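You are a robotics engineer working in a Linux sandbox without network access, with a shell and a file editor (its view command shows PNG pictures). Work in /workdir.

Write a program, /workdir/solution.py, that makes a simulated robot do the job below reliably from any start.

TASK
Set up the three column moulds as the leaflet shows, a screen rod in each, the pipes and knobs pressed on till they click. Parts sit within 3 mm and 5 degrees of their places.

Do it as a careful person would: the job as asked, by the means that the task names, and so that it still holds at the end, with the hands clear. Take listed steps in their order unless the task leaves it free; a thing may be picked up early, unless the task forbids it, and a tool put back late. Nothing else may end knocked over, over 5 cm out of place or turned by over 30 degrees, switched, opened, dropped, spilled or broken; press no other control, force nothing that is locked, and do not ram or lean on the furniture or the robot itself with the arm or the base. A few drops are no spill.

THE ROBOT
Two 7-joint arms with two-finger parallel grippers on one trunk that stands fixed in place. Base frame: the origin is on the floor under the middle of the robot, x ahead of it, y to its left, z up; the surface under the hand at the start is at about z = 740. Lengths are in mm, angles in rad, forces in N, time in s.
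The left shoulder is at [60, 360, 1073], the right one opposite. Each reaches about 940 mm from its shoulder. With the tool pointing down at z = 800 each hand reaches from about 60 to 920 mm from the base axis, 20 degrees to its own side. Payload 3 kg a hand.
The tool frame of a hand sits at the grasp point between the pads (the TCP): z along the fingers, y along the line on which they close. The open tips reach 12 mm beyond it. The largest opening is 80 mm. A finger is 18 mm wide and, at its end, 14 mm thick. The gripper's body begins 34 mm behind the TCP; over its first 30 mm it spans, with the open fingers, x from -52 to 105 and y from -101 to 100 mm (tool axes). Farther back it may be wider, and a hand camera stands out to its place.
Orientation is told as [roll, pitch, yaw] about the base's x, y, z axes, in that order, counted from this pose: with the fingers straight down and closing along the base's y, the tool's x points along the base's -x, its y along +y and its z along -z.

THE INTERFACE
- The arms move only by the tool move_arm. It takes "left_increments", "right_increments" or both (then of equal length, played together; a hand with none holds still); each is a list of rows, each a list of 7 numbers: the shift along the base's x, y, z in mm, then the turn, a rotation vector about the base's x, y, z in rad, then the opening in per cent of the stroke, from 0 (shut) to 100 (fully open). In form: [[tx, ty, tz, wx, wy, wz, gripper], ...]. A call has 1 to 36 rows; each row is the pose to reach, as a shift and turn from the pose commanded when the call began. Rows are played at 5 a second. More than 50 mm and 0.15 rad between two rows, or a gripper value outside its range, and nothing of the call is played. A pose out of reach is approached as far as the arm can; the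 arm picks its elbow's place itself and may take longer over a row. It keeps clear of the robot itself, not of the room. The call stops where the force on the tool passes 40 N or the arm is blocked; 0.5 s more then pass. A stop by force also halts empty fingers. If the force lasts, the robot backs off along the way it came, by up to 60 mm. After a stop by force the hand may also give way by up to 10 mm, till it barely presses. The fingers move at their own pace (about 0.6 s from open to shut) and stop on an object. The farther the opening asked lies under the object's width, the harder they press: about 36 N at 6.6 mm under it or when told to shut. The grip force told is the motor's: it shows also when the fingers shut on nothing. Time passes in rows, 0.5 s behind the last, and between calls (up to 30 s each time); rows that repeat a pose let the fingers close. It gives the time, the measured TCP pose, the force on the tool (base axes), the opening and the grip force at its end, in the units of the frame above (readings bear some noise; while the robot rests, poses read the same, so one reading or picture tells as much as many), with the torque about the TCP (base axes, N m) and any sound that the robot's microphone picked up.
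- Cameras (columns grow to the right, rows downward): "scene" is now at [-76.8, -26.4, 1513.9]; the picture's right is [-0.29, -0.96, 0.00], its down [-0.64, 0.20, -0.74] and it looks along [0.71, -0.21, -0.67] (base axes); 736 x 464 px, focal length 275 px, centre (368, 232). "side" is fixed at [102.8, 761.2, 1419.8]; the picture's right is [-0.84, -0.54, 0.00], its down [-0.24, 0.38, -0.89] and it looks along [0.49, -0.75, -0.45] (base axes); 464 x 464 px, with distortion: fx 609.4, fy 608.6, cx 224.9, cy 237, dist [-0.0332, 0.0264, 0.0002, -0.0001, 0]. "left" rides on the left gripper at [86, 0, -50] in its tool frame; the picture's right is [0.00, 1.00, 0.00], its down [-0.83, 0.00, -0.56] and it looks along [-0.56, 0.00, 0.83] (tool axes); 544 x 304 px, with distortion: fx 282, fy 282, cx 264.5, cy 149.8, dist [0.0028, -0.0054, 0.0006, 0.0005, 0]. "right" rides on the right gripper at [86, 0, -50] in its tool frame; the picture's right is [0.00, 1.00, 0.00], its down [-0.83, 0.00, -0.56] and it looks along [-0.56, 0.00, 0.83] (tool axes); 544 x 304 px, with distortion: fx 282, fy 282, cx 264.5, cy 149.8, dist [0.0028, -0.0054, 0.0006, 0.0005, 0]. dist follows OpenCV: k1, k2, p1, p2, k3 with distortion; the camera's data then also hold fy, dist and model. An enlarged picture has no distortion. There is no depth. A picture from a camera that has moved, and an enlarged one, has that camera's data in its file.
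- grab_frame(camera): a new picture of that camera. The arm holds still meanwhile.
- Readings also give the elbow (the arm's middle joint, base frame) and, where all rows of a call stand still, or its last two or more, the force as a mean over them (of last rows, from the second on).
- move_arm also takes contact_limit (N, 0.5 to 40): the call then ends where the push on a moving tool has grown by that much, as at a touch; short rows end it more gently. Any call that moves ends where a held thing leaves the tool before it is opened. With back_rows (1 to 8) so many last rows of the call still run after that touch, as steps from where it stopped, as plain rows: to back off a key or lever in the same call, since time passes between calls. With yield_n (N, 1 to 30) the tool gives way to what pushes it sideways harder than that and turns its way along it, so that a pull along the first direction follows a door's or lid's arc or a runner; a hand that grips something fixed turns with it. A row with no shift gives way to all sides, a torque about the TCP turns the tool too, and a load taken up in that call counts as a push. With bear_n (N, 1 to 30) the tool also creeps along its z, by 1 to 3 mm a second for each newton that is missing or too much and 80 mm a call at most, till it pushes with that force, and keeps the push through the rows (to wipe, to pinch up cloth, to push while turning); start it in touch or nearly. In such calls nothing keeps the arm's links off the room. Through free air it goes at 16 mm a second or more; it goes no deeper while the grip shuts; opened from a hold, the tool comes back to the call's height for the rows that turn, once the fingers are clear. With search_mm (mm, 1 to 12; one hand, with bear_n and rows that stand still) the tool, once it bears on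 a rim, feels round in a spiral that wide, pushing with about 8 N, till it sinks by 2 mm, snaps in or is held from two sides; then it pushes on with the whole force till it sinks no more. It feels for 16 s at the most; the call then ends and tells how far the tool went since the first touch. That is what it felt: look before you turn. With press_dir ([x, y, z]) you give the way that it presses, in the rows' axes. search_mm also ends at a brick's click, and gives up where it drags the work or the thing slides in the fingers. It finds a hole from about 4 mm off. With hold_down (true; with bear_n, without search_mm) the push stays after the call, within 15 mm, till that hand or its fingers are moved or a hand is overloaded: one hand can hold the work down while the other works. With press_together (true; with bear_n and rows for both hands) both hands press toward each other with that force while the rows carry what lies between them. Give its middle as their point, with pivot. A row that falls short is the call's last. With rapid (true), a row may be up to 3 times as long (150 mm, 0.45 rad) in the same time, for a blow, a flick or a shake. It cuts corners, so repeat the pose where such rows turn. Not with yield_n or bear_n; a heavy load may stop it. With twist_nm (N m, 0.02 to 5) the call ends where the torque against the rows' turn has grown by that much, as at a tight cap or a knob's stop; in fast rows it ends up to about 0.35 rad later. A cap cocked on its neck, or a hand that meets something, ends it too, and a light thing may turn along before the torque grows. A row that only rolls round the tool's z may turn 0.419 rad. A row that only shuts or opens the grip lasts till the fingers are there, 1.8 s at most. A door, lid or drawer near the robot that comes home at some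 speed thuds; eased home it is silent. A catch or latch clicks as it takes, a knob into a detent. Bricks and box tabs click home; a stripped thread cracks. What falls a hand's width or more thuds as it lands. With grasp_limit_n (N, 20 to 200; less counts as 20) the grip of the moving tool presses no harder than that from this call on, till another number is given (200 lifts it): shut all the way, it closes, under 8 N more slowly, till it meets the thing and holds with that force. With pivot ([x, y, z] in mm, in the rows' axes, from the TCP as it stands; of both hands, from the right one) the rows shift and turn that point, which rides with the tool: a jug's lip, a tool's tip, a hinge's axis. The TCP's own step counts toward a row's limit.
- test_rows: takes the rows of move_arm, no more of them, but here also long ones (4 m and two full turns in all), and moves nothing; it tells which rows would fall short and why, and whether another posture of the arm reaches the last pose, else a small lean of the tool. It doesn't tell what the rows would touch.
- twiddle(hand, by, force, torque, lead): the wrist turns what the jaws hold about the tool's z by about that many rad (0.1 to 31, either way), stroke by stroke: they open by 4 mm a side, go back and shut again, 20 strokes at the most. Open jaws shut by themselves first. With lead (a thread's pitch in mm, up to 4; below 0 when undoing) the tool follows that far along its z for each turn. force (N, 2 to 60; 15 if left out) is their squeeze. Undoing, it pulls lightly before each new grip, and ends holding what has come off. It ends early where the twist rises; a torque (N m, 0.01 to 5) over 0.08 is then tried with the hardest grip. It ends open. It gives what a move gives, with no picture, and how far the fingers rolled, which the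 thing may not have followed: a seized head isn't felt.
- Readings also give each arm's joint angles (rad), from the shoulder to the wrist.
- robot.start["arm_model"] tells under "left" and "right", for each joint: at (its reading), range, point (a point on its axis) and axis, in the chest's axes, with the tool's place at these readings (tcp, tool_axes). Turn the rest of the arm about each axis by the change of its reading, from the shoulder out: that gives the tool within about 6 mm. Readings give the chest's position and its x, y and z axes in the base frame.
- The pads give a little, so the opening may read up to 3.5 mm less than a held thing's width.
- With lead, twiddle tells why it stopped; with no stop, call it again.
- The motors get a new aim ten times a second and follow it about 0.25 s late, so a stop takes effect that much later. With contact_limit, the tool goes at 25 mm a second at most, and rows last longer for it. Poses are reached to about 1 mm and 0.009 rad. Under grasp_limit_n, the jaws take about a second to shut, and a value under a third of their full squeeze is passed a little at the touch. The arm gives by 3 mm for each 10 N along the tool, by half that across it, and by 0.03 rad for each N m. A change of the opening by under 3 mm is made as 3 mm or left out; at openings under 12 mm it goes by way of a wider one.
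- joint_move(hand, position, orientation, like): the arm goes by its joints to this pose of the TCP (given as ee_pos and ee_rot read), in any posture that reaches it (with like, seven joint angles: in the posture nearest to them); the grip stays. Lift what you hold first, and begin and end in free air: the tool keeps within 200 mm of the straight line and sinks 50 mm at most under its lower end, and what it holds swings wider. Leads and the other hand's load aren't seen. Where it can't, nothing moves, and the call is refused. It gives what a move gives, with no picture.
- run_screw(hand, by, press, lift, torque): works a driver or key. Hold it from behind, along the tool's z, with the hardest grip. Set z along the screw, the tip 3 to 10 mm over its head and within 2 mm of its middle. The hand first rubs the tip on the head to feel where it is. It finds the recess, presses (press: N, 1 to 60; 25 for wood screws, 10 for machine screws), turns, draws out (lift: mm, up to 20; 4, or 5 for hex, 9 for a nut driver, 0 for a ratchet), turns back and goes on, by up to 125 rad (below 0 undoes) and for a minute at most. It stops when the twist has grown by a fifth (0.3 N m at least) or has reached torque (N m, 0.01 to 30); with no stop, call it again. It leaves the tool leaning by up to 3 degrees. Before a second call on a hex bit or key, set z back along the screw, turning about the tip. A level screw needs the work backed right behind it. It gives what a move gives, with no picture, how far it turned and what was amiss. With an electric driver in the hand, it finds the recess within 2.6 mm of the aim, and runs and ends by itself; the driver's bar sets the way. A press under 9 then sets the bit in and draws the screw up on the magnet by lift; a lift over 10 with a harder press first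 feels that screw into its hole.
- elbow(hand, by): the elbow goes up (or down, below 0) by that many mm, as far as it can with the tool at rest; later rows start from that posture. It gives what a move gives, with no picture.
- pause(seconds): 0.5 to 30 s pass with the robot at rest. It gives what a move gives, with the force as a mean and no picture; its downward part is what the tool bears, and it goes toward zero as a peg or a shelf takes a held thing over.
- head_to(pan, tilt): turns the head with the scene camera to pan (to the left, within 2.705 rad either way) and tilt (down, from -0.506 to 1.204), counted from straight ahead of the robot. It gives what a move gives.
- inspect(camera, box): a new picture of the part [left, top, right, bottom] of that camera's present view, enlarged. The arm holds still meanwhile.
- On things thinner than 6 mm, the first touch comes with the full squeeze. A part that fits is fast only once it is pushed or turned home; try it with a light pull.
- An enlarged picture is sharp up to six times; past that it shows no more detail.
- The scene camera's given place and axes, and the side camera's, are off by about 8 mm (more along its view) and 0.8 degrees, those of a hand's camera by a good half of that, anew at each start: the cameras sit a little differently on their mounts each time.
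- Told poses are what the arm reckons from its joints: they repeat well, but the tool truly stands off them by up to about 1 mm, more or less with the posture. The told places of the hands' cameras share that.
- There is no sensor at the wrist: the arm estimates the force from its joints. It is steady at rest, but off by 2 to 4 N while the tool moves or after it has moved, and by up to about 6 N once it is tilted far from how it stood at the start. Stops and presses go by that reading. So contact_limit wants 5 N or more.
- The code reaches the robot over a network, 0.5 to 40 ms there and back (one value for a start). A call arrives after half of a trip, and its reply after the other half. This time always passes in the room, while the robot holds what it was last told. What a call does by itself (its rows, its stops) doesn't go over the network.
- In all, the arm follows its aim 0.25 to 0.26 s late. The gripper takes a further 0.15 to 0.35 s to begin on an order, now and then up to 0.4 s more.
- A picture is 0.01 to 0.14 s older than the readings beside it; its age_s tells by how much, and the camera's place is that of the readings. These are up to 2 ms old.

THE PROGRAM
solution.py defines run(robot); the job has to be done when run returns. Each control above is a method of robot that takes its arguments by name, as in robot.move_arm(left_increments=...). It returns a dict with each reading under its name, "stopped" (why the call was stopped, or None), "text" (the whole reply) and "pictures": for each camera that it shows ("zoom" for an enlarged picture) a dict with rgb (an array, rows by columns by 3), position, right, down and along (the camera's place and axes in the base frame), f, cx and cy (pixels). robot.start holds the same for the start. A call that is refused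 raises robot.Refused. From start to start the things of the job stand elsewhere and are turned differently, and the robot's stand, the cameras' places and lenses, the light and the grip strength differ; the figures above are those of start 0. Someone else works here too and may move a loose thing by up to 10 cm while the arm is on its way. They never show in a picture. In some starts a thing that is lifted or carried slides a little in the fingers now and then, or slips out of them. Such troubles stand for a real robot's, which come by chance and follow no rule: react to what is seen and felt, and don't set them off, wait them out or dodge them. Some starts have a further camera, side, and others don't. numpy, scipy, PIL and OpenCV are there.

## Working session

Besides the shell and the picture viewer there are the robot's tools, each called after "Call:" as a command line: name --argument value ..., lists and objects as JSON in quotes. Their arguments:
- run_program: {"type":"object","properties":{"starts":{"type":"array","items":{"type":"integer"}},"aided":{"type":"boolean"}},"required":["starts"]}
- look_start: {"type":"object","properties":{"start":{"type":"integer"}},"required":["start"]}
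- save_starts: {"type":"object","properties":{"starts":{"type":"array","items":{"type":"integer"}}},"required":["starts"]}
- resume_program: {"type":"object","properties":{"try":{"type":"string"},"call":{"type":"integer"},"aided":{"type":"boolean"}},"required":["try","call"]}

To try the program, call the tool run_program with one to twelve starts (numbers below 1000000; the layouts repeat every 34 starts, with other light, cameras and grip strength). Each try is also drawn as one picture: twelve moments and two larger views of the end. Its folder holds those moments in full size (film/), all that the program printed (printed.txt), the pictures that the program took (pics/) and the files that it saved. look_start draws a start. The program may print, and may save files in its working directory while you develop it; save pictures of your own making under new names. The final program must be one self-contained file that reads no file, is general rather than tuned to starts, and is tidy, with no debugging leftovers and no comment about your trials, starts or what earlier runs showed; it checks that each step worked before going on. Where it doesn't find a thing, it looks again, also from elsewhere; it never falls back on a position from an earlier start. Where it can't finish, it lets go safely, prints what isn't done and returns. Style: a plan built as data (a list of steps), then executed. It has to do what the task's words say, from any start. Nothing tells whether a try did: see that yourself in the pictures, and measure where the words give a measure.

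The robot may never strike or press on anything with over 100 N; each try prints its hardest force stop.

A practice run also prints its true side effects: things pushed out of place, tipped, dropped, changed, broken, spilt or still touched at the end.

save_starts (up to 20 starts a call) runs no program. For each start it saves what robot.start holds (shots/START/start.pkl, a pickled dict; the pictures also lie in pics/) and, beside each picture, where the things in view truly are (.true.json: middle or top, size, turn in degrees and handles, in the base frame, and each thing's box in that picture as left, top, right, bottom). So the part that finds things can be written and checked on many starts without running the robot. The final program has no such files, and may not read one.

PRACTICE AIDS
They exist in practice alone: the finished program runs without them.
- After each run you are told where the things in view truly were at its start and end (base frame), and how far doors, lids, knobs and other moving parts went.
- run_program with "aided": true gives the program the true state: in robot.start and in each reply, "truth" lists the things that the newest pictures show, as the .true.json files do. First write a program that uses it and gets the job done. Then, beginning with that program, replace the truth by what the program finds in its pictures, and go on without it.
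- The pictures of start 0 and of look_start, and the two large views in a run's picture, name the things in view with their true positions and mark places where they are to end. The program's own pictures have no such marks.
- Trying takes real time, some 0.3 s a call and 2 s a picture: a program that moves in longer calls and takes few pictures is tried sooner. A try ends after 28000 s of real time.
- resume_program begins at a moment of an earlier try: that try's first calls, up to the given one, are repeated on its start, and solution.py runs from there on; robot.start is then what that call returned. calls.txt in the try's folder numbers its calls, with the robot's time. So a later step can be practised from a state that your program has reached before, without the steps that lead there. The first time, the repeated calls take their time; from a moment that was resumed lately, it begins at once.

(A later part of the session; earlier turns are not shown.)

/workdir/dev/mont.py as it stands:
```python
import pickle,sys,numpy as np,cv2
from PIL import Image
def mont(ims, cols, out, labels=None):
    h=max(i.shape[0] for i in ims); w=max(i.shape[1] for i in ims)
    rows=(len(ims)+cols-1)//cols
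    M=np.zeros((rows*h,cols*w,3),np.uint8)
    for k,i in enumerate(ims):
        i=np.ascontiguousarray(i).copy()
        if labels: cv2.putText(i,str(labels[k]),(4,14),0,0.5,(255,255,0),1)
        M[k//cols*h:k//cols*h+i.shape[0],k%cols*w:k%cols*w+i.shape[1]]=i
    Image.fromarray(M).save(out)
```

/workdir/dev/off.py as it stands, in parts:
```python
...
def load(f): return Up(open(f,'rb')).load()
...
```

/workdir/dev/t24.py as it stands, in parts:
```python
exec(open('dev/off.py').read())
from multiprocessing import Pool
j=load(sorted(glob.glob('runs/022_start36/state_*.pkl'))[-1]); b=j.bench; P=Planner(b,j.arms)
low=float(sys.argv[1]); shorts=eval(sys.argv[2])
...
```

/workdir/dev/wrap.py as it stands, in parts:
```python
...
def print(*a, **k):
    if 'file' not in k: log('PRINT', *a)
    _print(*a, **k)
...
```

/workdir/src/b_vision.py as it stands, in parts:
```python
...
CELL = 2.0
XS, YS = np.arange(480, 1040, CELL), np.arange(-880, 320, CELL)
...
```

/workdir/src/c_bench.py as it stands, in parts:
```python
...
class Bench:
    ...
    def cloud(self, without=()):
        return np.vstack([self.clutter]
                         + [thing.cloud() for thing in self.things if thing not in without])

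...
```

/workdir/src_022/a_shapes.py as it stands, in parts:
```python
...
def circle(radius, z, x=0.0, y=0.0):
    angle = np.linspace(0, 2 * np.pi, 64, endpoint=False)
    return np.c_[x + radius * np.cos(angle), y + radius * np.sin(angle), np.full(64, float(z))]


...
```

Call:
run_program --starts '[37,40,41,43,45,46,47,68,69,70,73,82]' --aided true

```text
start 37: the program ran to its end; ended at 513 s after 358 calls; force stops 0; side effects: none; picture: runs/027_start37/film.png
truly, at the start (base frame, mm): foot bung middle [621.0, 18.0, 757.0], turned -122.0 degrees; flower screen rod middle [639.0, -537.0, 811.0], turned -75.0 degrees; guide lid middle [637.0, -656.0, 750.0], turned -93.0 degrees; foot bung middle [731.0, -13.0, 757.0], turned -92.0 degrees; flower screen rod middle [635.0, -460.0, 811.0], turned -82.0 degrees; guide lid middle [726.0, -616.0, 750.0], turned -77.0 degrees; foot bung middle [859.0, -7.0, 757.0], turned -108.0 degrees; flower screen rod middle [807.0, -536.0, 811.0], turned -116.0 degrees; guide lid middle [825.0, -623.0, 750.0], turned -81.0 degrees; pipe yoke middle [736.0, -308.0, 745.0], turned -89.0 degrees; mould pipe middle [627.0, -83.0, 795.0], turned -9.0 degrees; pull knob middle [670.0, -193.0, 751.0], turned -5.0 degrees; mould pipe middle [737.0, -108.0, 795.0], turned 27.0 degrees; pull knob middle [591.0, -214.0, 751.0], turned -3.0 degrees; mould pipe middle [840.0, -121.0, 795.0], turned 5.0 degrees; pull knob middle [639.0, -369.0, 751.0], turned -23.0 degrees
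truly, at the end (base frame, mm): foot bung middle [826.0, -230.0, 765.0], turned -138.0 degrees; flower screen rod middle [824.0, -311.0, 853.0], turned -32.0 degrees; guide lid middle [825.0, -390.0, 882.0], turned -102.0 degrees; foot bung middle [825.0, -311.0, 765.0], turned -114.0 degrees; flower screen rod middle [824.0, -390.0, 853.0], turned -75.0 degrees; guide lid middle [825.0, -231.0, 882.0], turned -20.0 degrees; foot bung middle [825.0, -390.0, 765.0], turned -128.0 degrees; flower screen rod middle [825.0, -231.0, 853.0], turned -131.0 degrees; guide lid middle [825.0, -311.0, 882.0], turned -26.0 degrees; pipe yoke middle [825.0, -311.0, 835.0], turned -90.0 degrees; mould pipe middle [826.0, -230.0, 825.0], turned 15.0 degrees; pull knob middle [824.0, -390.0, 923.0], turned -21.0 degrees; mould pipe middle [825.0, -311.0, 825.0], turned 80.0 degrees; pull knob middle [824.0, -311.0, 923.0], turned -11.0 degrees; mould pipe middle [825.0, -390.0, 825.0], turned 12.0 degrees; pull knob middle [825.0, -231.0, 923.0], turned -15.0 degrees
END placed 16 real 903 s cpu 28

start 40: the program ran to its end; ended at 534 s after 358 calls; force stops 0; side effects: none; picture: runs/027_start40/film.png
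truly, at the start (base frame, mm): foot bung middle [614.0, 10.0, 757.0], turned -59.0 degrees; flower screen rod middle [637.0, -464.0, 811.0], turned -85.0 degrees; guide lid middle [659.0, -673.0, 750.0], turned -91.0 degrees; foot bung middle [745.0, 3.0, 757.0], turned -105.0 degrees; flower screen rod middle [737.0, -536.0, 811.0], turned -90.0 degrees; guide lid middle [634.0, -588.0, 750.0], turned -83.0 degrees; foot bung middle [866.0, -14.0, 757.0], turned -69.0 degrees; flower screen rod middle [815.0, -489.0, 811.0], turned -116.0 degrees; guide lid middle [814.0, -651.0, 750.0], turned -90.0 degrees; pipe yoke middle [714.0, -339.0, 745.0], turned -87.0 degrees; mould pipe middle [650.0, -75.0, 795.0], turned 9.0 degrees; pull knob middle [643.0, -233.0, 751.0], turned 32.0 degrees; mould pipe middle [727.0, -111.0, 795.0], turned 2.0 degrees; pull knob middle [630.0, -293.0, 751.0], turned 20.0 degrees; mould pipe middle [860.0, -113.0, 795.0], turned 27.0 degrees; pull knob middle [602.0, -347.0, 751.0], turned -5.0 degrees
truly, at the end (base frame, mm): foot bung middle [825.0, -231.0, 765.0], turned 17.0 degrees; flower screen rod middle [825.0, -311.0, 853.0], turned -71.0 degrees; guide lid middle [825.0, -389.0, 882.0], turned -88.0 degrees; foot bung middle [825.0, -310.0, 765.0], turned -95.0 degrees; flower screen rod middle [824.0, -231.0, 853.0], turned -69.0 degrees; guide lid middle [825.0, -311.0, 882.0], turned -6.0 degrees; foot bung middle [825.0, -389.0, 765.0], turned -76.0 degrees; flower screen rod middle [825.0, -389.0, 853.0], turned 177.0 degrees; guide lid middle [825.0, -230.0, 882.0], turned -30.0 degrees; pipe yoke middle [825.0, -310.0, 835.0], turned -90.0 degrees; mould pipe middle [825.0, -310.0, 825.0], turned 44.0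 degrees; pull knob middle [825.0, -311.0, 923.0], turned -8.0 degrees; mould pipe middle [825.0, -231.0, 825.0], turned 47.0 degrees; pull knob middle [825.0, -389.0, 923.0], turned 13.0 degrees; mould pipe middle [825.0, -389.0, 825.0], turned 47.0 degrees; pull knob middle [824.0, -231.0, 923.0], turned -27.0 degrees
END placed 16 real 928 s cpu 37

start 41: the program ran to its end; ended at 245 s after 150 calls; force stops 9, the hardest at 44 N; side effects: none; picture: runs/027_start41/film.png
truly, at the start (base frame, mm): foot bung middle [620.0, 40.0, 757.0], turned -119.0 degrees; flower screen rod middle [648.0, -446.0, 811.0], turned -67.0 degrees; guide lid middle [659.0, -621.0, 750.0], turned -101.0 degrees; foot bung middle [711.0, -26.0, 757.0], turned -101.0 degrees; flower screen rod middle [707.0, -532.0, 811.0], turned -119.0 degrees; guide lid middle [755.0, -655.0, 750.0], turned -93.0 degrees; foot bung middle [833.0, -24.0, 757.0], turned -72.0 degrees; flower screen rod middle [840.0, -506.0, 811.0], turned -112.0 degrees; guide lid middle [865.0, -595.0, 750.0], turned -89.0 degrees; pipe yoke middle [741.0, -308.0, 745.0], turned -92.0 degrees; mould pipe middle [627.0, -155.0, 795.0], turned 9.0 degrees; pull knob middle [591.0, -231.0, 751.0], turned -32.0 degrees; mould pipe middle [716.0, -100.0, 795.0], turned 0.0 degrees; pull knob middle [618.0, -318.0, 751.0], turned 3.0 degrees; mould pipe middle [809.0, -107.0, 795.0], turned -19.0 degrees; pull knob middle [659.0, -390.0, 751.0], turned 2.0 degrees
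truly, at the end (base frame, mm): foot bung middle [825.0, -230.0, 765.0], turned -109.0 degrees; flower screen rod middle [648.0, -446.0, 811.0], turned -67.0 degrees; guide lid middle [659.0, -621.0, 750.0], turned -101.0 degrees; foot bung middle [826.0, -310.0, 765.0], turned -25.0 degrees; flower screen rod middle [707.0, -532.0, 811.0], turned -119.0 degrees; guide lid middle [755.0, -655.0, 750.0], turned -93.0 degrees; foot bung middle [833.0, -24.0, 757.0], turned -72.0 degrees; flower screen rod middle [840.0, -506.0, 811.0], turned -112.0 degrees; guide lid middle [865.0, -595.0, 750.0], turned -89.0 degrees; pipe yoke middle [741.0, -308.0, 745.0], turned -92.0 degrees; mould pipe middle [627.0, -155.0, 795.0], turned 9.0 degrees; pull knob middle [591.0, -231.0, 751.0], turned -32.0 degrees; mould pipe middle [716.0, -100.0, 795.0], turned 0.0 degrees; pull knob middle [618.0, -318.0, 751.0], turned 3.0 degrees; mould pipe middle [809.0, -107.0, 795.0], turned -19.0 degrees; pull knob middle [659.0, -390.0, 751.0], turned 2.0 degrees
Trying again, as the left arm was stopped on its way.
Trying again, as the left arm was stopped on its way.
Trying again, as the left arm was stopped on its way.
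Trying again, as the left arm was stopped on its way.
Trying again, as the left arm was stopped on its way.
Trying again, as the hand touched something on its way to the bung.
Trying again, as the hand touched something on its way to the bung.
Trying again, as the left arm was stopped on its way.
Trying again, as the left arm was stopped on its way.
Trying again, as the left arm was stopped on its way.
Trying again, as the left arm was stopped on its way.
Trying again, as the hand touched something on its way to the bung.
Trying again, as the hand touched something on its way to the bung.
Trying again, as the hand touched something on its way to the bung.
Giving up, as the bung could not be put in its place.
Not done: the bung at -80 mm along the base.
Not done: the pipe at +80 mm along the base.
Not done: the pipe at +0 mm along the base.
Not done: the pipe at -80 mm along the base.
Not done: the yoke at +0 mm along the base.
Not done: the rod at +80 mm along the base.
Not done: the rod at +0 mm along the base.
Not done: the rod at -80 mm along the base.
Not done: the lid at +80 mm along the base.
Not done: the lid at +0 mm along the base.
Not done: the lid at -80 mm along the base.
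Not done: the knob at +80 mm along the base.
Not done: the knob at +0 mm along the base.
Not done: the knob at -80 mm along the base.
END placed 2 real 442 s cpu 66

start 43: the program ran to its end; ended at 527 s after 354 calls; force stops 0; side effects: none; picture: runs/027_start43/film.png
truly, at the start (base frame, mm): foot bung middle [627.0, 11.0, 757.0], turned -76.0 degrees; flower screen rod middle [625.0, -507.0, 811.0], turned -83.0 degrees; guide lid middle [642.0, -613.0, 750.0], turned -92.0 degrees; foot bung middle [744.0, -12.0, 757.0], turned -98.0 degrees; flower screen rod middle [708.0, -518.0, 811.0], turned -100.0 degrees; guide lid middle [727.0, -610.0, 750.0], turned -76.0 degrees; foot bung middle [836.0, 18.0, 757.0], turned -111.0 degrees; flower screen rod middle [794.0, -520.0, 811.0], turned -99.0 degrees; guide lid middle [824.0, -603.0, 750.0], turned -92.0 degrees; pipe yoke middle [724.0, -318.0, 745.0], turned -83.0 degrees; mould pipe middle [649.0, -72.0, 795.0], turned 2.0 degrees; pull knob middle [595.0, -235.0, 751.0], turned -5.0 degrees; mould pipe middle [745.0, -106.0, 795.0], turned -5.0 degrees; pull knob middle [641.0, -221.0, 751.0], turned 19.0 degrees; mould pipe middle [816.0, -122.0, 795.0], turned 3.0 degrees; pull knob middle [588.0, -334.0, 751.0], turned -28.0 degrees
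truly, at the end (base frame, mm): foot bung middle [825.0, -230.0, 765.0], turned 0.0 degrees; flower screen rod middle [825.0, -229.0, 853.0], turned -61.0 degrees; guide lid middle [825.0, -229.0, 882.0], turned -33.0 degrees; foot bung middle [826.0, -310.0, 765.0], turned -121.0 degrees; flower screen rod middle [825.0, -311.0, 853.0], turned -84.0 degrees; guide lid middle [826.0, -310.0, 882.0], turned -18.0 degrees; foot bung middle [825.0, -390.0, 765.0], turned -119.0 degrees; flower screen rod middle [824.0, -390.0, 853.0], turned -122.0 degrees; guide lid middle [824.0, -390.0, 882.0], turned -113.0 degrees; pipe yoke middle [825.0, -310.0, 835.0], turned -90.0 degrees; mould pipe middle [825.0, -230.0, 825.0], turned 27.0 degrees; pull knob middle [825.0, -311.0, 923.0], turned -10.0 degrees; mould pipe middle [826.0, -310.0, 825.0], turned 52.0 degrees; pull knob middle [825.0, -229.0, 923.0], turned 13.0 degrees; mould pipe middle [825.0, -390.0, 825.0], turned -13.0 degrees; pull knob middle [824.0, -390.0, 923.0], turned -26.0 degrees
END placed 16 real 921 s cpu 32

start 45: the program ran to its end; ended at 573 s after 406 calls; force stops 0; side effects: none; picture: runs/027_start45/film.png
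truly, at the start (base frame, mm): foot bung middle [636.0, 33.0, 757.0], turned -92.0 degrees; flower screen rod middle [612.0, -456.0, 811.0], turned -69.0 degrees; guide lid middle [654.0, -614.0, 750.0], turned -90.0 degrees; foot bung middle [738.0, -11.0, 757.0], turned -93.0 degrees; flower screen rod middle [716.0, -515.0, 811.0], turned -100.0 degrees; guide lid middle [731.0, -635.0, 750.0], turned -94.0 degrees; foot bung middle [869.0, -6.0, 757.0], turned -109.0 degrees; flower screen rod middle [846.0, -482.0, 811.0], turned -109.0 degrees; guide lid middle [817.0, -659.0, 750.0], turned -107.0 degrees; pipe yoke middle [739.0, -312.0, 745.0], turned -80.0 degrees; mould pipe middle [595.0, -133.0, 795.0], turned -1.0 degrees; pull knob middle [609.0, -233.0, 751.0], turned -16.0 degrees; mould pipe middle [670.0, -107.0, 795.0], turned 16.0 degrees; pull knob middle [653.0, -240.0, 751.0], turned -1.0 degrees; mould pipe middle [882.0, -104.0, 795.0], turned 3.0 degrees; pull knob middle [645.0, -363.0, 751.0], turned -21.0 degrees
truly, at the end (base frame, mm): foot bung middle [825.0, -230.0, 765.0], turned -106.0 degrees; flower screen rod middle [824.0, -230.0, 853.0], turned -54.0 degrees; guide lid middle [825.0, -231.0, 882.0], turned -37.0 degrees; foot bung middle [825.0, -310.0, 765.0], turned -153.0 degrees; flower screen rod middle [825.0, -310.0, 853.0], turned -77.0 degrees; guide lid middle [826.0, -310.0, 882.0], turned -41.0 degrees; foot bung middle [825.0, -390.0, 765.0], turned -129.0 degrees; flower screen rod middle [824.0, -391.0, 853.0], turned -51.0 degrees; guide lid middle [825.0, -390.0, 882.0], turned -121.0 degrees; pipe yoke middle [824.0, -311.0, 835.0], turned -90.0 degrees; mould pipe middle [825.0, -310.0, 825.0],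 turned 42.0 degrees; pull knob middle [824.0, -391.0, 923.0], turned -29.0 degrees; mould pipe middle [825.0, -230.0, 825.0], turned 42.0 degrees; pull knob middle [825.0, -310.0, 923.0], turned 9.0 degrees; mould pipe middle [825.0, -390.0, 825.0], turned 41.0 degrees; pull knob middle [824.0, -230.0, 923.0], turned -10.0 degrees
Trying again, as the bung left the fingers.
Trying again, as the pipe left the fingers.
Trying again, as the lid left the fingers.
END placed 16 real 1043 s cpu 36

start 46: the program ran to its end; ended at 533 s after 373 calls; force stops 0; side effects: none; picture: runs/027_start46/film.png
truly, at the start (base frame, mm): foot bung middle [618.0, -22.0, 757.0], turned -80.0 degrees; flower screen rod middle [608.0, -476.0, 811.0], turned -97.0 degrees; guide lid middle [651.0, -609.0, 750.0], turned -110.0 degrees; foot bung middle [757.0, 13.0, 757.0], turned -87.0 degrees; flower screen rod middle [759.0, -531.0, 811.0], turned -75.0 degrees; guide lid middle [745.0, -634.0, 750.0], turned -79.0 degrees; foot bung middle [836.0, 17.0, 757.0], turned -100.0 degrees; flower screen rod middle [826.0, -532.0, 811.0], turned -98.0 degrees; guide lid middle [834.0, -654.0, 750.0], turned -81.0 degrees; pipe yoke middle [726.0, -325.0, 745.0], turned -101.0 degrees; mould pipe middle [602.0, -158.0, 795.0], turned 23.0 degrees; pull knob middle [596.0, -229.0, 751.0], turned 8.0 degrees; mould pipe middle [704.0, -82.0, 795.0], turned 29.0 degrees; pull knob middle [593.0, -422.0, 751.0], turned 1.0 degrees; mould pipe middle [813.0, -71.0, 795.0], turned 11.0 degrees; pull knob middle [605.0, -349.0, 751.0], turned -24.0 degrees
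truly, at the end (base frame, mm): foot bung middle [825.0, -230.0, 765.0], turned 40.0 degrees; flower screen rod middle [823.0, -230.0, 853.0], turned -66.0 degrees; guide lid middle [824.0, -230.0, 882.0], turned -56.0 degrees; foot bung middle [825.0, -311.0, 765.0], turned -140.0 degrees; flower screen rod middle [825.0, -311.0, 853.0], turned -67.0 degrees; guide lid middle [825.0, -310.0, 882.0], turned -24.0 degrees; foot bung middle [825.0, -390.0, 765.0], turned 134.0 degrees; flower screen rod middle [824.0, -390.0, 853.0], turned -67.0 degrees; guide lid middle [824.0, -390.0, 882.0], turned -99.0 degrees; pipe yoke middle [824.0, -311.0, 835.0], turned -90.0 degrees; mould pipe middle [825.0, -230.0, 825.0], turned 53.0 degrees; pull knob middle [823.0, -230.0, 923.0], turned 0.0 degrees; mould pipe middle [825.0, -311.0, 825.0], turned 68.0 degrees; pull knob middle [824.0, -390.0, 923.0], turned 19.0 degrees; mould pipe middle [825.0, -390.0, 825.0], turned -60.0 degrees; pull knob middle [825.0, -311.0, 923.0], turned -53.0 degrees
Trying again, as the bung left the fingers.
Trying again, as the rod left the fingers.
END placed 16 real 928 s cpu 34

start 47: the program ran to its end; ended at 488 s after 338 calls; force stops 1, the hardest at 40 N; side effects: none; picture: runs/027_start47/film.png
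truly, at the start (base frame, mm): foot bung middle [607.0, 0.0, 757.0], turned -82.0 degrees; flower screen rod middle [611.0, -457.0, 811.0], turned -59.0 degrees; guide lid middle [641.0, -665.0, 750.0], turned -90.0 degrees; foot bung middle [689.0, 22.0, 757.0], turned -81.0 degrees; flower screen rod middle [717.0, -493.0, 811.0], turned -91.0 degrees; guide lid middle [755.0, -588.0, 750.0], turned -82.0 degrees; foot bung middle [831.0, -8.0, 757.0], turned -123.0 degrees; flower screen rod middle [808.0, -490.0, 811.0], turned -105.0 degrees; guide lid middle [832.0, -656.0, 750.0], turned -88.0 degrees; pipe yoke middle [712.0, -313.0, 745.0], turned -89.0 degrees; mould pipe middle [624.0, -147.0, 795.0], turned 9.0 degrees; pull knob middle [685.0, -134.0, 751.0], turned 23.0 degrees; mould pipe middle [749.0, -115.0, 795.0], turned 1.0 degrees; pull knob middle [610.0, -295.0, 751.0], turned -9.0 degrees; mould pipe middle [828.0, -124.0, 795.0], turned 0.0 degrees; pull knob middle [604.0, -342.0, 751.0], turned 31.0 degrees
truly, at the end (base frame, mm): foot bung middle [825.0, -231.0, 765.0], turned -86.0 degrees; flower screen rod middle [825.0, -230.0, 853.0], turned -44.0 degrees; guide lid middle [824.0, -389.0, 882.0], turned -99.0 degrees; foot bung middle [825.0, -310.0, 765.0], turned -111.0 degrees; flower screen rod middle [824.0, -311.0, 853.0], turned -83.0 degrees; guide lid middle [825.0, -231.0, 882.0], turned -33.0 degrees; foot bung middle [825.0, -389.0, 765.0], turned -149.0 degrees; flower screen rod middle [824.0, -389.0, 853.0], turned -165.0 degrees; guide lid middle [825.0, -311.0, 882.0], turned -27.0 degrees; pipe yoke middle [825.0, -310.0, 835.0], turned -90.0 degrees; mould pipe middle [825.0, -231.0, 825.0], turned 34.0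 degrees; pull knob middle [825.0, -230.0, 923.0], turned 16.0 degrees; mould pipe middle [825.0, -310.0, 825.0], turned 74.0 degrees; pull knob middle [824.0, -311.0, 923.0], turned -74.0 degrees; mould pipe middle [825.0, -389.0, 825.0], turned 3.0 degrees; pull knob middle [824.0, -389.0, 923.0], turned 35.0 degrees
END placed 16 real 879 s cpu 25

start 68: the program ran to its end; ended at 570 s after 378 calls; force stops 0; side effects: none; picture: runs/027_start68/film.png
truly, at the start (base frame, mm): foot bung middle [619.0, 35.0, 757.0], turned -112.0 degrees; flower screen rod middle [631.0, -514.0, 811.0], turned -110.0 degrees; guide lid middle [641.0, -611.0, 750.0], turned -61.0 degrees; foot bung middle [737.0, -23.0, 757.0], turned -91.0 degrees; flower screen rod middle [727.0, -518.0, 811.0], turned -84.0 degrees; guide lid middle [754.0, -614.0, 750.0], turned -88.0 degrees; foot bung middle [885.0, 38.0, 757.0], turned -83.0 degrees; flower screen rod middle [814.0, -512.0, 811.0], turned -106.0 degrees; guide lid middle [830.0, -626.0, 750.0], turned -91.0 degrees; pipe yoke middle [692.0, -325.0, 745.0], turned -85.0 degrees; mould pipe middle [641.0, -87.0, 795.0], turned 27.0 degrees; pull knob middle [608.0, -211.0, 751.0], turned 18.0 degrees; mould pipe middle [727.0, -110.0, 795.0], turned 2.0 degrees; pull knob middle [598.0, -280.0, 751.0], turned -6.0 degrees; mould pipe middle [847.0, -107.0, 795.0], turned 19.0 degrees; pull knob middle [612.0, -373.0, 751.0], turned -5.0 degrees
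truly, at the end (base frame, mm): foot bung middle [825.0, -230.0, 765.0], turned -132.0 degrees; flower screen rod middle [824.0, -230.0, 853.0], turned -89.0 degrees; guide lid middle [825.0, -230.0, 882.0], turned -1.0 degrees; foot bung middle [824.0, -310.0, 765.0], turned -82.0 degrees; flower screen rod middle [824.0, -310.0, 853.0], turned -62.0 degrees; guide lid middle [825.0, -310.0, 882.0], turned -38.0 degrees; foot bung middle [825.0, -391.0, 765.0], turned 140.0 degrees; flower screen rod middle [825.0, -391.0, 853.0], turned -60.0 degrees; guide lid middle [825.0, -391.0, 882.0], turned -113.0 degrees; pipe yoke middle [824.0, -311.0, 835.0], turned -90.0 degrees; mould pipe middle [824.0, -310.0, 825.0], turned 57.0 degrees; pull knob middle [824.0, -310.0, 923.0], turned -19.0 degrees; mould pipe middle [825.0, -230.0, 825.0], turned 29.0 degrees; pull knob middle [825.0, -391.0, 923.0], turned -18.0 degrees; mould pipe middle [825.0, -391.0, 825.0], turned 34.0 degrees; pull knob middle [824.0, -230.0, 923.0], turned 3.0 degrees
Trying again, as the bung left the fingers.
Trying again, as a part is not where it was.
END placed 16 real 961 s cpu 46

start 69: the program ran to its end; ended at 538 s after 369 calls; force stops 0; side effects: none; picture: runs/027_start69/film.png
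truly, at the start (base frame, mm): foot bung middle [652.0, 20.0, 757.0], turned -95.0 degrees; flower screen rod middle [612.0, -464.0, 811.0], turned -124.0 degrees; guide lid middle [657.0, -616.0, 750.0], turned -98.0 degrees; foot bung middle [734.0, 3.0, 757.0], turned -91.0 degrees; flower screen rod middle [745.0, -499.0, 811.0], turned -100.0 degrees; guide lid middle [748.0, -595.0, 750.0], turned -79.0 degrees; foot bung middle [884.0, 32.0, 757.0], turned -92.0 degrees; flower screen rod middle [834.0, -482.0, 811.0], turned -116.0 degrees; guide lid middle [838.0, -606.0, 750.0], turned -85.0 degrees; pipe yoke middle [706.0, -311.0, 745.0], turned -84.0 degrees; mould pipe middle [609.0, -144.0, 795.0], turned -30.0 degrees; pull knob middle [593.0, -253.0, 751.0], turned -7.0 degrees; mould pipe middle [735.0, -116.0, 795.0], turned -6.0 degrees; pull knob middle [612.0, -328.0, 751.0], turned 10.0 degrees; mould pipe middle [849.0, -65.0, 795.0], turned -3.0 degrees; pull knob middle [623.0, -397.0, 751.0], turned 8.0 degrees
truly, at the end (base frame, mm): foot bung middle [824.0, -230.0, 765.0], turned -80.0 degrees; flower screen rod middle [823.0, -230.0, 853.0], turned -109.0 degrees; guide lid middle [824.0, -230.0, 882.0], turned -40.0 degrees; foot bung middle [825.0, -310.0, 765.0], turned -89.0 degrees; flower screen rod middle [824.0, -310.0, 853.0], turned -100.0 degrees; guide lid middle [825.0, -310.0, 882.0], turned -24.0 degrees; foot bung middle [825.0, -390.0, 765.0], turned -20.0 degrees; flower screen rod middle [824.0, -390.0, 853.0], turned -33.0 degrees; guide lid middle [825.0, -390.0, 882.0], turned -96.0 degrees; pipe yoke middle [824.0, -309.0, 835.0], turned -90.0 degrees; mould pipe middle [825.0, -390.0, 825.0], turned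 -99.0 degrees; pull knob middle [823.0, -230.0, 923.0], turned 22.0 degrees; mould pipe middle [824.0, -230.0, 825.0], turned 29.0 degrees; pull knob middle [824.0, -390.0, 923.0], turned 4.0 degrees; mould pipe middle [825.0, -310.0, 825.0], turned -51.0 degrees; pull knob middle [824.0, -310.0, 923.0], turned 49.0 degrees
END placed 16 real 917 s cpu 31

start 70: the program ran to its end; ended at 482 s after 335 calls; force stops 0; side effects: none; picture: runs/027_start70/film.png
truly, at the start (base frame, mm): foot bung middle [643.0, -3.0, 757.0], turned -66.0 degrees; flower screen rod middle [650.0, -484.0, 811.0], turned -107.0 degrees; guide lid middle [644.0, -663.0, 750.0], turned -102.0 degrees; foot bung middle [733.0, 26.0, 757.0], turned -101.0 degrees; flower screen rod middle [706.0, -553.0, 811.0], turned -104.0 degrees; guide lid middle [744.0, -631.0, 750.0], turned -82.0 degrees; foot bung middle [839.0, -3.0, 757.0], turned -105.0 degrees; flower screen rod middle [829.0, -488.0, 811.0], turned -106.0 degrees; guide lid middle [823.0, -586.0, 750.0], turned -93.0 degrees; pipe yoke middle [733.0, -341.0, 745.0], turned -88.0 degrees; mould pipe middle [611.0, -170.0, 795.0], turned 4.0 degrees; pull knob middle [702.0, -169.0, 751.0], turned -16.0 degrees; mould pipe middle [754.0, -95.0, 795.0], turned 24.0 degrees; pull knob middle [612.0, -284.0, 751.0], turned -11.0 degrees; mould pipe middle [861.0, -137.0, 795.0], turned -14.0 degrees; pull knob middle [586.0, -373.0, 751.0], turned 9.0 degrees
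truly, at the end (base frame, mm): foot bung middle [825.0, -230.0, 765.0], turned -30.0 degrees; flower screen rod middle [824.0, -311.0, 853.0], turned -92.0 degrees; guide lid middle [824.0, -231.0, 882.0], turned -36.0 degrees; foot bung middle [825.0, -310.0, 765.0], turned -132.0 degrees; flower screen rod middle [823.0, -231.0, 853.0], turned -80.0 degrees; guide lid middle [825.0, -311.0, 882.0], turned -35.0 degrees; foot bung middle [825.0, -390.0, 765.0], turned 139.0 degrees; flower screen rod middle [825.0, -390.0, 853.0], turned -38.0 degrees; guide lid middle [825.0, -390.0, 882.0], turned -122.0 degrees; pipe yoke middle [824.0, -310.0, 835.0], turned -90.0 degrees; mould pipe middle [825.0, -230.0, 825.0], turned 33.0 degrees; pull knob middle [823.0, -231.0, 923.0], turned -23.0 degrees; mould pipe middle [825.0, -310.0, 825.0], turned 85.0 degrees; pull knob middle [824.0, -311.0, 923.0], turned -17.0 degrees; mould pipe middle [825.0, -390.0, 825.0], turned 7.0 degrees; pull knob middle [825.0, -390.0, 923.0], turned 7.0 degrees
END placed 16 real 889 s cpu 24

start 73: the program ran to its end; ended at 519 s after 362 calls; force stops 0; side effects: none; picture: runs/027_start73/film.png
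truly, at the start (base frame, mm): foot bung middle [657.0, -25.0, 757.0], turned -95.0 degrees; flower screen rod middle [656.0, -547.0, 811.0], turned -91.0 degrees; guide lid middle [606.0, -636.0, 750.0], turned -102.0 degrees; foot bung middle [735.0, 16.0, 757.0], turned -98.0 degrees; flower screen rod middle [753.0, -513.0, 811.0], turned -111.0 degrees; guide lid middle [732.0, -618.0, 750.0], turned -103.0 degrees; foot bung middle [833.0, -8.0, 757.0], turned -70.0 degrees; flower screen rod middle [849.0, -498.0, 811.0], turned -105.0 degrees; guide lid middle [838.0, -613.0, 750.0], turned -73.0 degrees; pipe yoke middle [700.0, -328.0, 745.0], turned -91.0 degrees; mould pipe middle [667.0, -106.0, 795.0], turned 7.0 degrees; pull knob middle [622.0, -205.0, 751.0], turned -1.0 degrees; mould pipe middle [758.0, -94.0, 795.0], turned 6.0 degrees; pull knob middle [623.0, -263.0, 751.0], turned 37.0 degrees; mould pipe middle [849.0, -103.0, 795.0], turned 4.0 degrees; pull knob middle [597.0, -341.0, 751.0], turned -1.0 degrees
truly, at the end (base frame, mm): foot bung middle [825.0, -229.0, 765.0], turned -83.0 degrees; flower screen rod middle [824.0, -229.0, 853.0], turned -68.0 degrees; guide lid middle [825.0, -229.0, 882.0], turned -40.0 degrees; foot bung middle [826.0, -310.0, 765.0], turned 14.0 degrees; flower screen rod middle [825.0, -310.0, 853.0], turned -104.0 degrees; guide lid middle [826.0, -310.0, 882.0], turned -48.0 degrees; foot bung middle [825.0, -389.0, 765.0], turned -123.0 degrees; flower screen rod middle [825.0, -388.0, 853.0], turned -67.0 degrees; guide lid middle [824.0, -388.0, 882.0], turned -92.0 degrees; pipe yoke middle [825.0, -309.0, 835.0], turned -90.0 degrees; mould pipe middle [826.0, -310.0, 825.0], turned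 37.0 degrees; pull knob middle [825.0, -310.0, 923.0], turned -63.0 degrees; mould pipe middle [825.0, -229.0, 825.0], turned 48.0 degrees; pull knob middle [825.0, -388.0, 923.0], turned 25.0 degrees; mould pipe middle [825.0, -389.0, 825.0], turned 43.0 degrees; pull knob middle [824.0, -229.0, 923.0], turned -8.0 degrees
Trying again, as a part is not where it was.
END placed 16 real 908 s cpu 32

start 82: the program ran to its end; ended at 529 s after 360 calls; force stops 0; side effects: none; picture: runs/027_start82/film.png
truly, at the start (base frame, mm): foot bung middle [604.0, -1.0, 757.0], turned -91.0 degrees; flower screen rod middle [634.0, -522.0, 811.0], turned -98.0 degrees; guide lid middle [615.0, -607.0, 750.0], turned -64.0 degrees; foot bung middle [714.0, -24.0, 757.0], turned -82.0 degrees; flower screen rod middle [735.0, -520.0, 811.0], turned -90.0 degrees; guide lid middle [735.0, -603.0, 750.0], turned -114.0 degrees; foot bung middle [869.0, 22.0, 757.0], turned -63.0 degrees; flower screen rod middle [820.0, -483.0, 811.0], turned -113.0 degrees; guide lid middle [824.0, -630.0, 750.0], turned -68.0 degrees; pipe yoke middle [703.0, -337.0, 745.0], turned -101.0 degrees; mould pipe middle [601.0, -150.0, 795.0], turned 6.0 degrees; pull knob middle [611.0, -229.0, 751.0], turned -12.0 degrees; mould pipe middle [692.0, -127.0, 795.0], turned -5.0 degrees; pull knob middle [582.0, -314.0, 751.0], turned -7.0 degrees; mould pipe middle [840.0, -114.0, 795.0], turned 6.0 degrees; pull knob middle [595.0, -437.0, 751.0], turned -25.0 degrees
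truly, at the end (base frame, mm): foot bung middle [825.0, -230.0, 765.0], turned -91.0 degrees; flower screen rod middle [825.0, -230.0, 853.0], turned -76.0 degrees; guide lid middle [826.0, -230.0, 882.0], turned -4.0 degrees; foot bung middle [824.0, -309.0, 765.0], turned -169.0 degrees; flower screen rod middle [825.0, -309.0, 853.0], turned -69.0 degrees; guide lid middle [825.0, -309.0, 882.0], turned -64.0 degrees; foot bung middle [826.0, -389.0, 765.0], turned -116.0 degrees; flower screen rod middle [825.0, -388.0, 853.0], turned -24.0 degrees; guide lid middle [825.0, -389.0, 882.0], turned -86.0 degrees; pipe yoke middle [825.0, -309.0, 835.0], turned -90.0 degrees; mould pipe middle [825.0, -230.0, 825.0], turned 42.0 degrees; pull knob middle [825.0, -388.0, 923.0], turned -29.0 degrees; mould pipe middle [824.0, -309.0, 825.0], turned 35.0 degrees; pull knob middle [825.0, -230.0, 923.0], turned -6.0 degrees; mould pipe middle [826.0, -389.0, 825.0], turned 12.0 degrees; pull knob middle [825.0, -309.0, 923.0], turned -17.0 degrees
END placed 16 real 933 s cpu 26
```

```bash
cd /workdir && sed -n '/STEP 2 /,$p' runs/027_start41/log.txt | grep -v "Not done" | cut -c1-220 | head -70; echo; grep -B6 -A4 '!.*orce' runs/027_start47/log.txt | cut -c1-200; ls runs/027_start41 runs/027_start41/film
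```

```text
  57    88 == STEP 2 bung -80.0
  57    88 fetch left bung [833.73 -23.86] lean 0.60 hold 44 0.0 [624. -16.] cost 134
  62    98 left cam [-3.    2.    0.97] [ 1.  4. -1.]
  64   100    sight [0. 0.] 0.00 0.00 true[833.0, -24.0, 757.0] tilt 0 d=[0.73 0.14 0.  ]
  66   103    sight [-0.13 -1.21] 0.90 0.91 true[833.0, -24.0, 757.0] tilt 0 d=[ 0.6  -1.07  0.  ]
  67   104       ! stopped in row 3 (left hand): the force on the tool passed its limit at 44 N (the readings []
  67   104 PRINT Trying again, as the left arm was stopped on its way.
  67   104 fetch left bung [833.6  -25.07] lean 0.60 hold 44 0.0 [624. -16.] cost 132
  70   110    sight [0. 0.] 0.00 0.00 true[833.0, -24.0, 757.0] tilt 0 d=[ 0.6  -1.07  0.  ]
  72   113    sight [-0.22  0.19] 0.90 0.89 true[833.0, -24.0, 757.0] tilt 0 d=[ 0.38 -0.87  0.  ]
  73   114       ! stopped in row 3 (left hand): the force on the tool passed its limit at 42 N (the readings []
  73   114 PRINT Trying again, as the left arm was stopped on its way.
  73   114 fetch left bung [833.38 -24.87] lean 0.60 hold 44 0.0 [624. -16.] cost 133
  75   120    sight [0. 0.] 0.00 0.00 true[833.0, -24.0, 757.0] tilt 0 d=[ 0.38 -0.87  0.  ]
  77   122    sight [-0.   -0.39] 0.92 0.87 true[833.0, -24.0, 757.0] tilt 0 d=[ 0.38 -1.26  0.  ]
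  78   123       ! stopped in row 3 (left hand): the force on the tool passed its limit at 43 N (the readings []
  78   123 PRINT Trying again, as the left arm was stopped on its way.
  78   123 fetch left bung [833.38 -25.26] lean 0.60 hold 44 0.0 [624. -16.] cost 132
  81   129    sight [0. 0.] 0.00 0.00 true[833.0, -24.0, 757.0] tilt 0 d=[ 0.38 -1.26  0.  ]
  83   132    sight [-0.01  0.05] 0.94 0.85 true[833.0, -24.0, 757.0] tilt 0 d=[ 0.37 -1.21  0.  ]
  84   133       ! stopped in row 3 (left hand): the force on the tool passed its limit at 40 N (the readings []
  84   133 PRINT Trying again, as the left arm was stopped on its way.
  84   133 fetch left bung [833.37 -25.21] lean 0.60 hold 44 0.0 [624. -16.] cost 134
  87   140    sight [0. 0.] 0.00 0.00 true[833.0, -24.0, 757.0] tilt 0 d=[ 0.37 -1.21  0.  ]
  89   142    sight [ 0.18 -0.02] 0.96 0.70 true[833.0, -24.0, 757.0] tilt 0 d=[ 0.56 -1.22  0.  ]
  90   143       ! stopped in row 3 (left hand): the force on the tool passed its limit at 42 N (the readings []
  90   143 PRINT Trying again, as the left arm was stopped on its way.
  90   143 fetch left bung [833.56 -25.22] lean 0.47 hold 44 0.0 [624. -16.] cost 134
  93   150    sight [-0.43  0.69] 0.64 0.96 true[833.0, -24.0, 757.0] tilt 0 d=[ 0.12 -0.54  0.  ]
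  95   153    sight [-0.59  0.27] 1.00 1.00 true[833.0, -24.0, 757.0] tilt 0 d=[-0.47 -0.27  0.  ]
  98   156    lower False F [-2.6 -1.   1.3] tcp [831.9 -23.2 804.3] w 62.0
  98   156 PRINT Trying again, as the hand touched something on its way to the bung.
  98   156 fetch left bung [832.53 -24.27] lean 0.47 hold 44 0.0 [624. -16.] cost 134
 101   163    sight [ 0.44 -0.36] 0.62 0.94 true[833.0, -24.0, 757.0] tilt 0 d=[-0.03 -0.63  0.  ]
 103   165    sight [ 0.52 -0.41] 1.00 0.96 true[833.0, -24.0, 757.0] tilt 0 d=[ 0.49 -1.03  0.  ]
 105   167    lower False F [-1.8 -1.4 -1.5] tcp [833.8 -25.5 806.5] w 62.0
 105   167 PRINT Trying again, as the hand touched something on its way to the bung.
 105   167 fetch left bung [833.49 -25.03] lean 0.60 hold 44 0.0 [624. -16.] cost 134
 107   173    sight [0. 0.] 0.00 0.00 true[833.0, -24.0, 757.0] tilt 0 d=[ 0.49 -1.03  0.  ]
 109   176    sight [-0.1  0. ] 0.91 0.90 true[833.0, -24.0, 757.0] tilt 0 d=[ 0.39 -1.03  0.  ]
 110   177       ! stopped in row 3 (left hand): the force on the tool passed its limit at 42 N (the readings []
 110   177 PRINT Trying again, as the left arm was stopped on its way.
 110   177 fetch left bung [833.39 -25.03] lean 0.60 hold 44 0.0 [624. -16.] cost 132
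 113   183    sight [0. 0.] 0.00 0.00 true[833.0, -24.0, 757.0] tilt 0 d=[ 0.39 -1.03  0.  ]
 115   186    sight [-0.1   0.14] 0.91 0.92 true[833.0, -24.0, 757.0] tilt 0 d=[ 0.29 -0.89  0.  ]
 116   187       ! stopped in row 3 (left hand): the force on the tool passed its limit at 41 N (the readings []
 116   187 PRINT Trying again, as the left arm was stopped on its way.
 116   187 fetch left bung [833.29 -24.89] lean 0.60 hold 44 0.0 [624. -16.] cost 133
 119   193    sight [0. 0.] 0.00 0.00 true[833.0, -24.0, 757.0] tilt 0 d=[ 0.29 -0.89  0.  ]
 121   196    sight [-0.04 -0.05] 0.93 0.94 true[833.0, -24.0, 757.0] tilt 0 d=[ 0.25 -0.94  0.  ]
 122   197       ! stopped in row 3 (left hand): the force on the tool passed its limit at 41 N (the readings []
 122   197 PRINT Trying again, as the left arm was stopped on its way.
 122   197 fetch left bung [833.25 -24.94] lean 0.60 hold 44 0.0 [624. -16.] cost 134
 125   203    sight [0. 0.] 0.00 0.00 true[833.0, -24.0, 757.0] tilt 0 d=[ 0.25 -0.94  0.  ]
 127   205    sight [ 0.26 -0.1 ] 0.94 0.81 true[833.0, -24.0, 757.0] tilt 0 d=[ 0.51 -1.04  0.  ]
 128   207       ! stopped in row 3 (left hand): the force on the tool passed its limit at 41 N (the readings []
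 128   207 PRINT Trying again, as the left arm was stopped on its way.
 128   207 fetch left bung [833.51 -25.04] lean 0.47 hold 44 0.0 [624. -16.] cost 134
 130   213    sight [0.14 0.28] 0.48 0.95 true[833.0, -24.0, 757.0] tilt 0 d=[ 0.65 -0.76  0.  ]
 132   215    sight [-0.01 -0.49] 1.00 0.65 true[833.0, -24.0, 757.0] tilt 0 d=[ 0.64 -1.25  0.  ]
 135   218    lower False F [-0.3 -1.1  0.2] tcp [833.7 -24.2 802.1] w 62.0
 135   218 PRINT Trying again, as the hand touched something on its way to the bung.
 135   218 fetch left bung [833.64 -25.25] lean 0.47 hold 44 0.0 [624. -16.] cost 134
 137   224    sight [-0.63  0.46] 0.50 0.92 true[833.0, -24.0, 757.0] tilt 0 d=[ 0.01 -0.79  0.  ]
 139   226    sight [ 0.58 -0.3 ] 1.00 0.77 true[833.0, -24.0, 757.0] tilt 0 d=[ 0.59 -1.1   0.  ]
 141   229    lower False F [-0.5 -1.6  1.3] tcp [833.  -24.8 807.7] w 62.0
 141   229 PRINT Trying again, as the hand touched something on its way to the bung.
 141   229 fetch left bung [833.59 -25.1 ] lean 0.47 hold 44 0.0 [624. -16.] cost 134
 144   235    sight [-0.34  0.47] 0.58 0.97 true[833.0, -24.0, 757.0] tilt 0 d=[ 0.25 -0.63  0.  ]
 146   238    sight [ 0.2  -0.55] 1.00 0.94 true[833.0, -24.0, 757.0] tilt 0 d=[ 0.45 -1.18  0.  ]

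 149   213    sight [ 0.47 -0.26] 0.68 0.82 true[712.0, -313.0, 745.0] tilt 0 d=[ 1.41 -0.36  0.  ]
 151   216    lower True F [ 0.   0.7 -0.6] tcp [ 713.8  -353.03  754.47] w 48.7
 152   217    held [-0.31  0.   -0.03] [0. 0. 1.] w 29.4 grip 33.2
 154   223    inhand [-0.12  0.7   0.89] [7. 3. 3.] 0.48 0.99 true[696.0, -63.0, 777.0] tilt 0 d=[ 0.21 -0.03  1.11]
 156   225    lower True F [-0.8 -0.2  3.1] tcp [660.8  -84.13 754.67] w 29.4
 156   225    let go F [-0.8 -0.2  3.1] tcp [660.8  -84.13 754.67] w 29.4
 157   226       ! stopped in row 1 (right hand): the force on the tool passed its limit at 40 N (the reading []
 158   229 fetch right yoke [696. -64.] lean 0.00 hold 66 0.0 final cost 52
 160   233    sight [-0.3   0.87] 0.71 0.75 true[695.0, -64.0, 745.0] tilt 0 d=[0.7  0.87 0.  ]
 162   235    sight [0.29 0.26] 0.62 0.91 true[695.0, -64.0, 745.0] tilt 0 d=[0.99 1.13 0.  ]
 164   237    lower True F [ 0.5  1.  -1.2] tcp [695.9  -62.73 754.27] w 79.7
runs/027_start41:
calls.txt
film
film.png
log.txt
pics
printed.txt
solution.py
state_0023.pkl
state_0040.pkl
state_0057.pkl
v0025_sight.jpg
v0032_aim.jpg
v0040_seat.jpg
v0042_sight.jpg
v0049_aim.jpg
v0057_seat.jpg
v0064_sight.jpg
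v0070_sight.jpg
v0075_sight.jpg
v0081_sight.jpg
v0087_sight.jpg
v0093_sight.jpg
v0101_sight.jpg
v0107_sight.jpg
v0113_sight.jpg
v0119_sight.jpg
v0125_sight.jpg
v0130_sight.jpg
v0132_sight.jpg
v0137_sight.jpg
v0144_sight.jpg

runs/027_start41/film:
00_0s.png
01_20s.png
02_40s.png
03_58s.png
04_73s.png
05_94s.png
06_109s.png
07_139s.png
08_162s.png
09_193s.png
10_217s.png
11_245s.png
```

View /workdir/runs/027_start41/film.png

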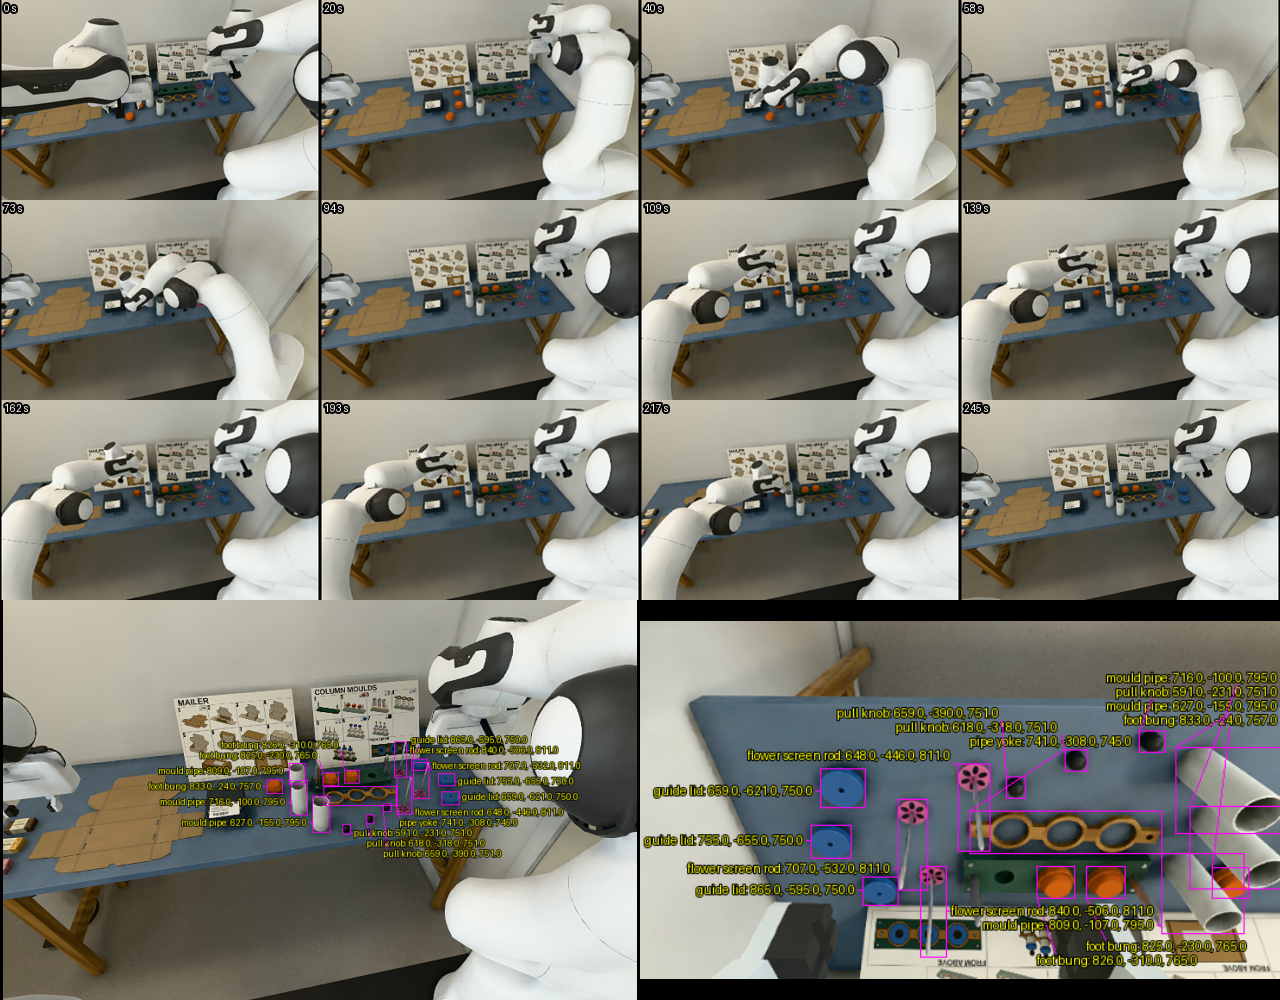

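```bash
cd /workdir && cat > dev/t25.py <<'EOF'
exec(open('dev/off.py').read())
# clutter maps of several runs
ims=[]
for d in sys.argv[1:]:
    j=load(sorted(glob.glob(d+'/state_*.pkl'))[0]); b=j.bench
    im=np.zeros((len(XS),len(YS),3),np.uint8); c=b.clutter
    for p in c[np.argsort(c[:,2])]:
        cv2.circle(im,(int((p[1]-YS[0])/CELL),int((p[0]-XS[0])/CELL)),2,(60,120,160) if p[2]<745 else (int(min(255,100+(p[2]-740))),)*3,-1)
    for t in b.things:
        for p in t.cloud()[::5]: im[int((p[0]-XS[0])/CELL),int((p[1]-YS[0])/CELL)]=(0,255,0)
    im=np.ascontiguousarray(im[::-1,::-1]); cv2.putText(im,d[5:],(300,270),0,0.6,(255,255,0)); ims.append(im)
    bx=c[(c[:,2]>800)&(c[:,0]<860)&(c[:,1]>-700)]
    print(d, len(bx) and (bx.min(0),bx.max(0)))
while len(ims)%2: ims.append(ims[0]*0)
cv2.imwrite('/tmp/m.png',np.vstack([np.hstack(ims[i:i+2]) for i in range(0,len(ims),2)])[...,::-1])
EOF
python dev/t25.py runs/027_start41 runs/027_start40 runs/027_start43 runs/027_start47; python dev/t25.py runs/02[24]_* runs/027_* | cut -c1-100;  python dev/t25.py runs/027_start41 runs/027_start40 runs/027_start43 runs/027_start47 >/dev/null
```

```text
runs/027_start41 (array([664., 120., 804.]), array([800., 192., 812.]))
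runs/027_start40 (array([656.,  80., 804.]), array([800., 192., 812.]))
runs/027_start43 (array([720.,  64., 804.]), array([800., 192., 812.]))
runs/027_start47 (array([656.,  72., 804.]), array([800., 192., 812.]))
runs/022_start34 (array([656.,  80., 804.]), array([800., 192., 812.]))
runs/022_start35 (array([656.,  80., 804.]), array([800., 192., 812.]))
runs/022_start36 (array([664.,  40., 804.]), array([800., 192., 812.]))
runs/022_start38 (array([656.,  72., 804.]), array([800., 192., 812.]))
runs/022_start42 (array([656.,  80., 804.]), array([800., 192., 812.]))
runs/022_start44 (array([656.,  80., 804.]), array([800., 192., 812.]))
runs/022_start48 (array([656.,  72., 804.]), array([800., 192., 812.]))
runs/022_start49 (array([656.,  72., 804.]), array([800., 192., 812.]))
runs/022_start50 (array([656.,  72., 804.]), array([800., 192., 812.]))
runs/022_start51 (array([656.,  64., 804.]), array([800., 192., 812.]))
runs/022_start52 (array([656.,  80., 804.]), array([ 856.,  312., 1036.]))
runs/022_start53 (array([656.,  72., 804.]), array([800., 192., 812.]))
runs/024_start36 (array([664.,  40., 804.]), array([800., 192., 812.]))
runs/024_start38 (array([656.,  72., 804.]), array([800., 192., 812.]))
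runs/024_start44 (array([656.,  80., 804.]), array([800., 192., 812.]))
runs/027_start37 (array([656.,  72., 804.]), array([800., 192., 812.]))
runs/027_start40 (array([656.,  80., 804.]), array([800., 192., 812.]))
runs/027_start41 (array([664., 120., 804.]), array([800., 192., 812.]))
runs/027_start43 (array([720.,  64., 804.]), array([800., 192., 812.]))
runs/027_start45 (array([656.,  80., 804.]), array([800., 192., 812.]))
runs/027_start46 (array([648.,  64., 804.]), array([800., 192., 812.]))
runs/027_start47 (array([656.,  72., 804.]), array([800., 192., 812.]))
runs/027_start68 (array([656.,  80., 804.]), array([800., 192., 812.]))
runs/027_start69 (array([656.,  80., 804.]), array([800., 192., 812.]))
runs/027_start70 (array([688.,  72., 804.]), array([800., 192., 812.]))
runs/027_start73 (array([656.,  72., 804.]), array([800., 192., 812.]))
runs/027_start82 (array([656.,  80., 804.]), array([800., 192., 812.]))
```

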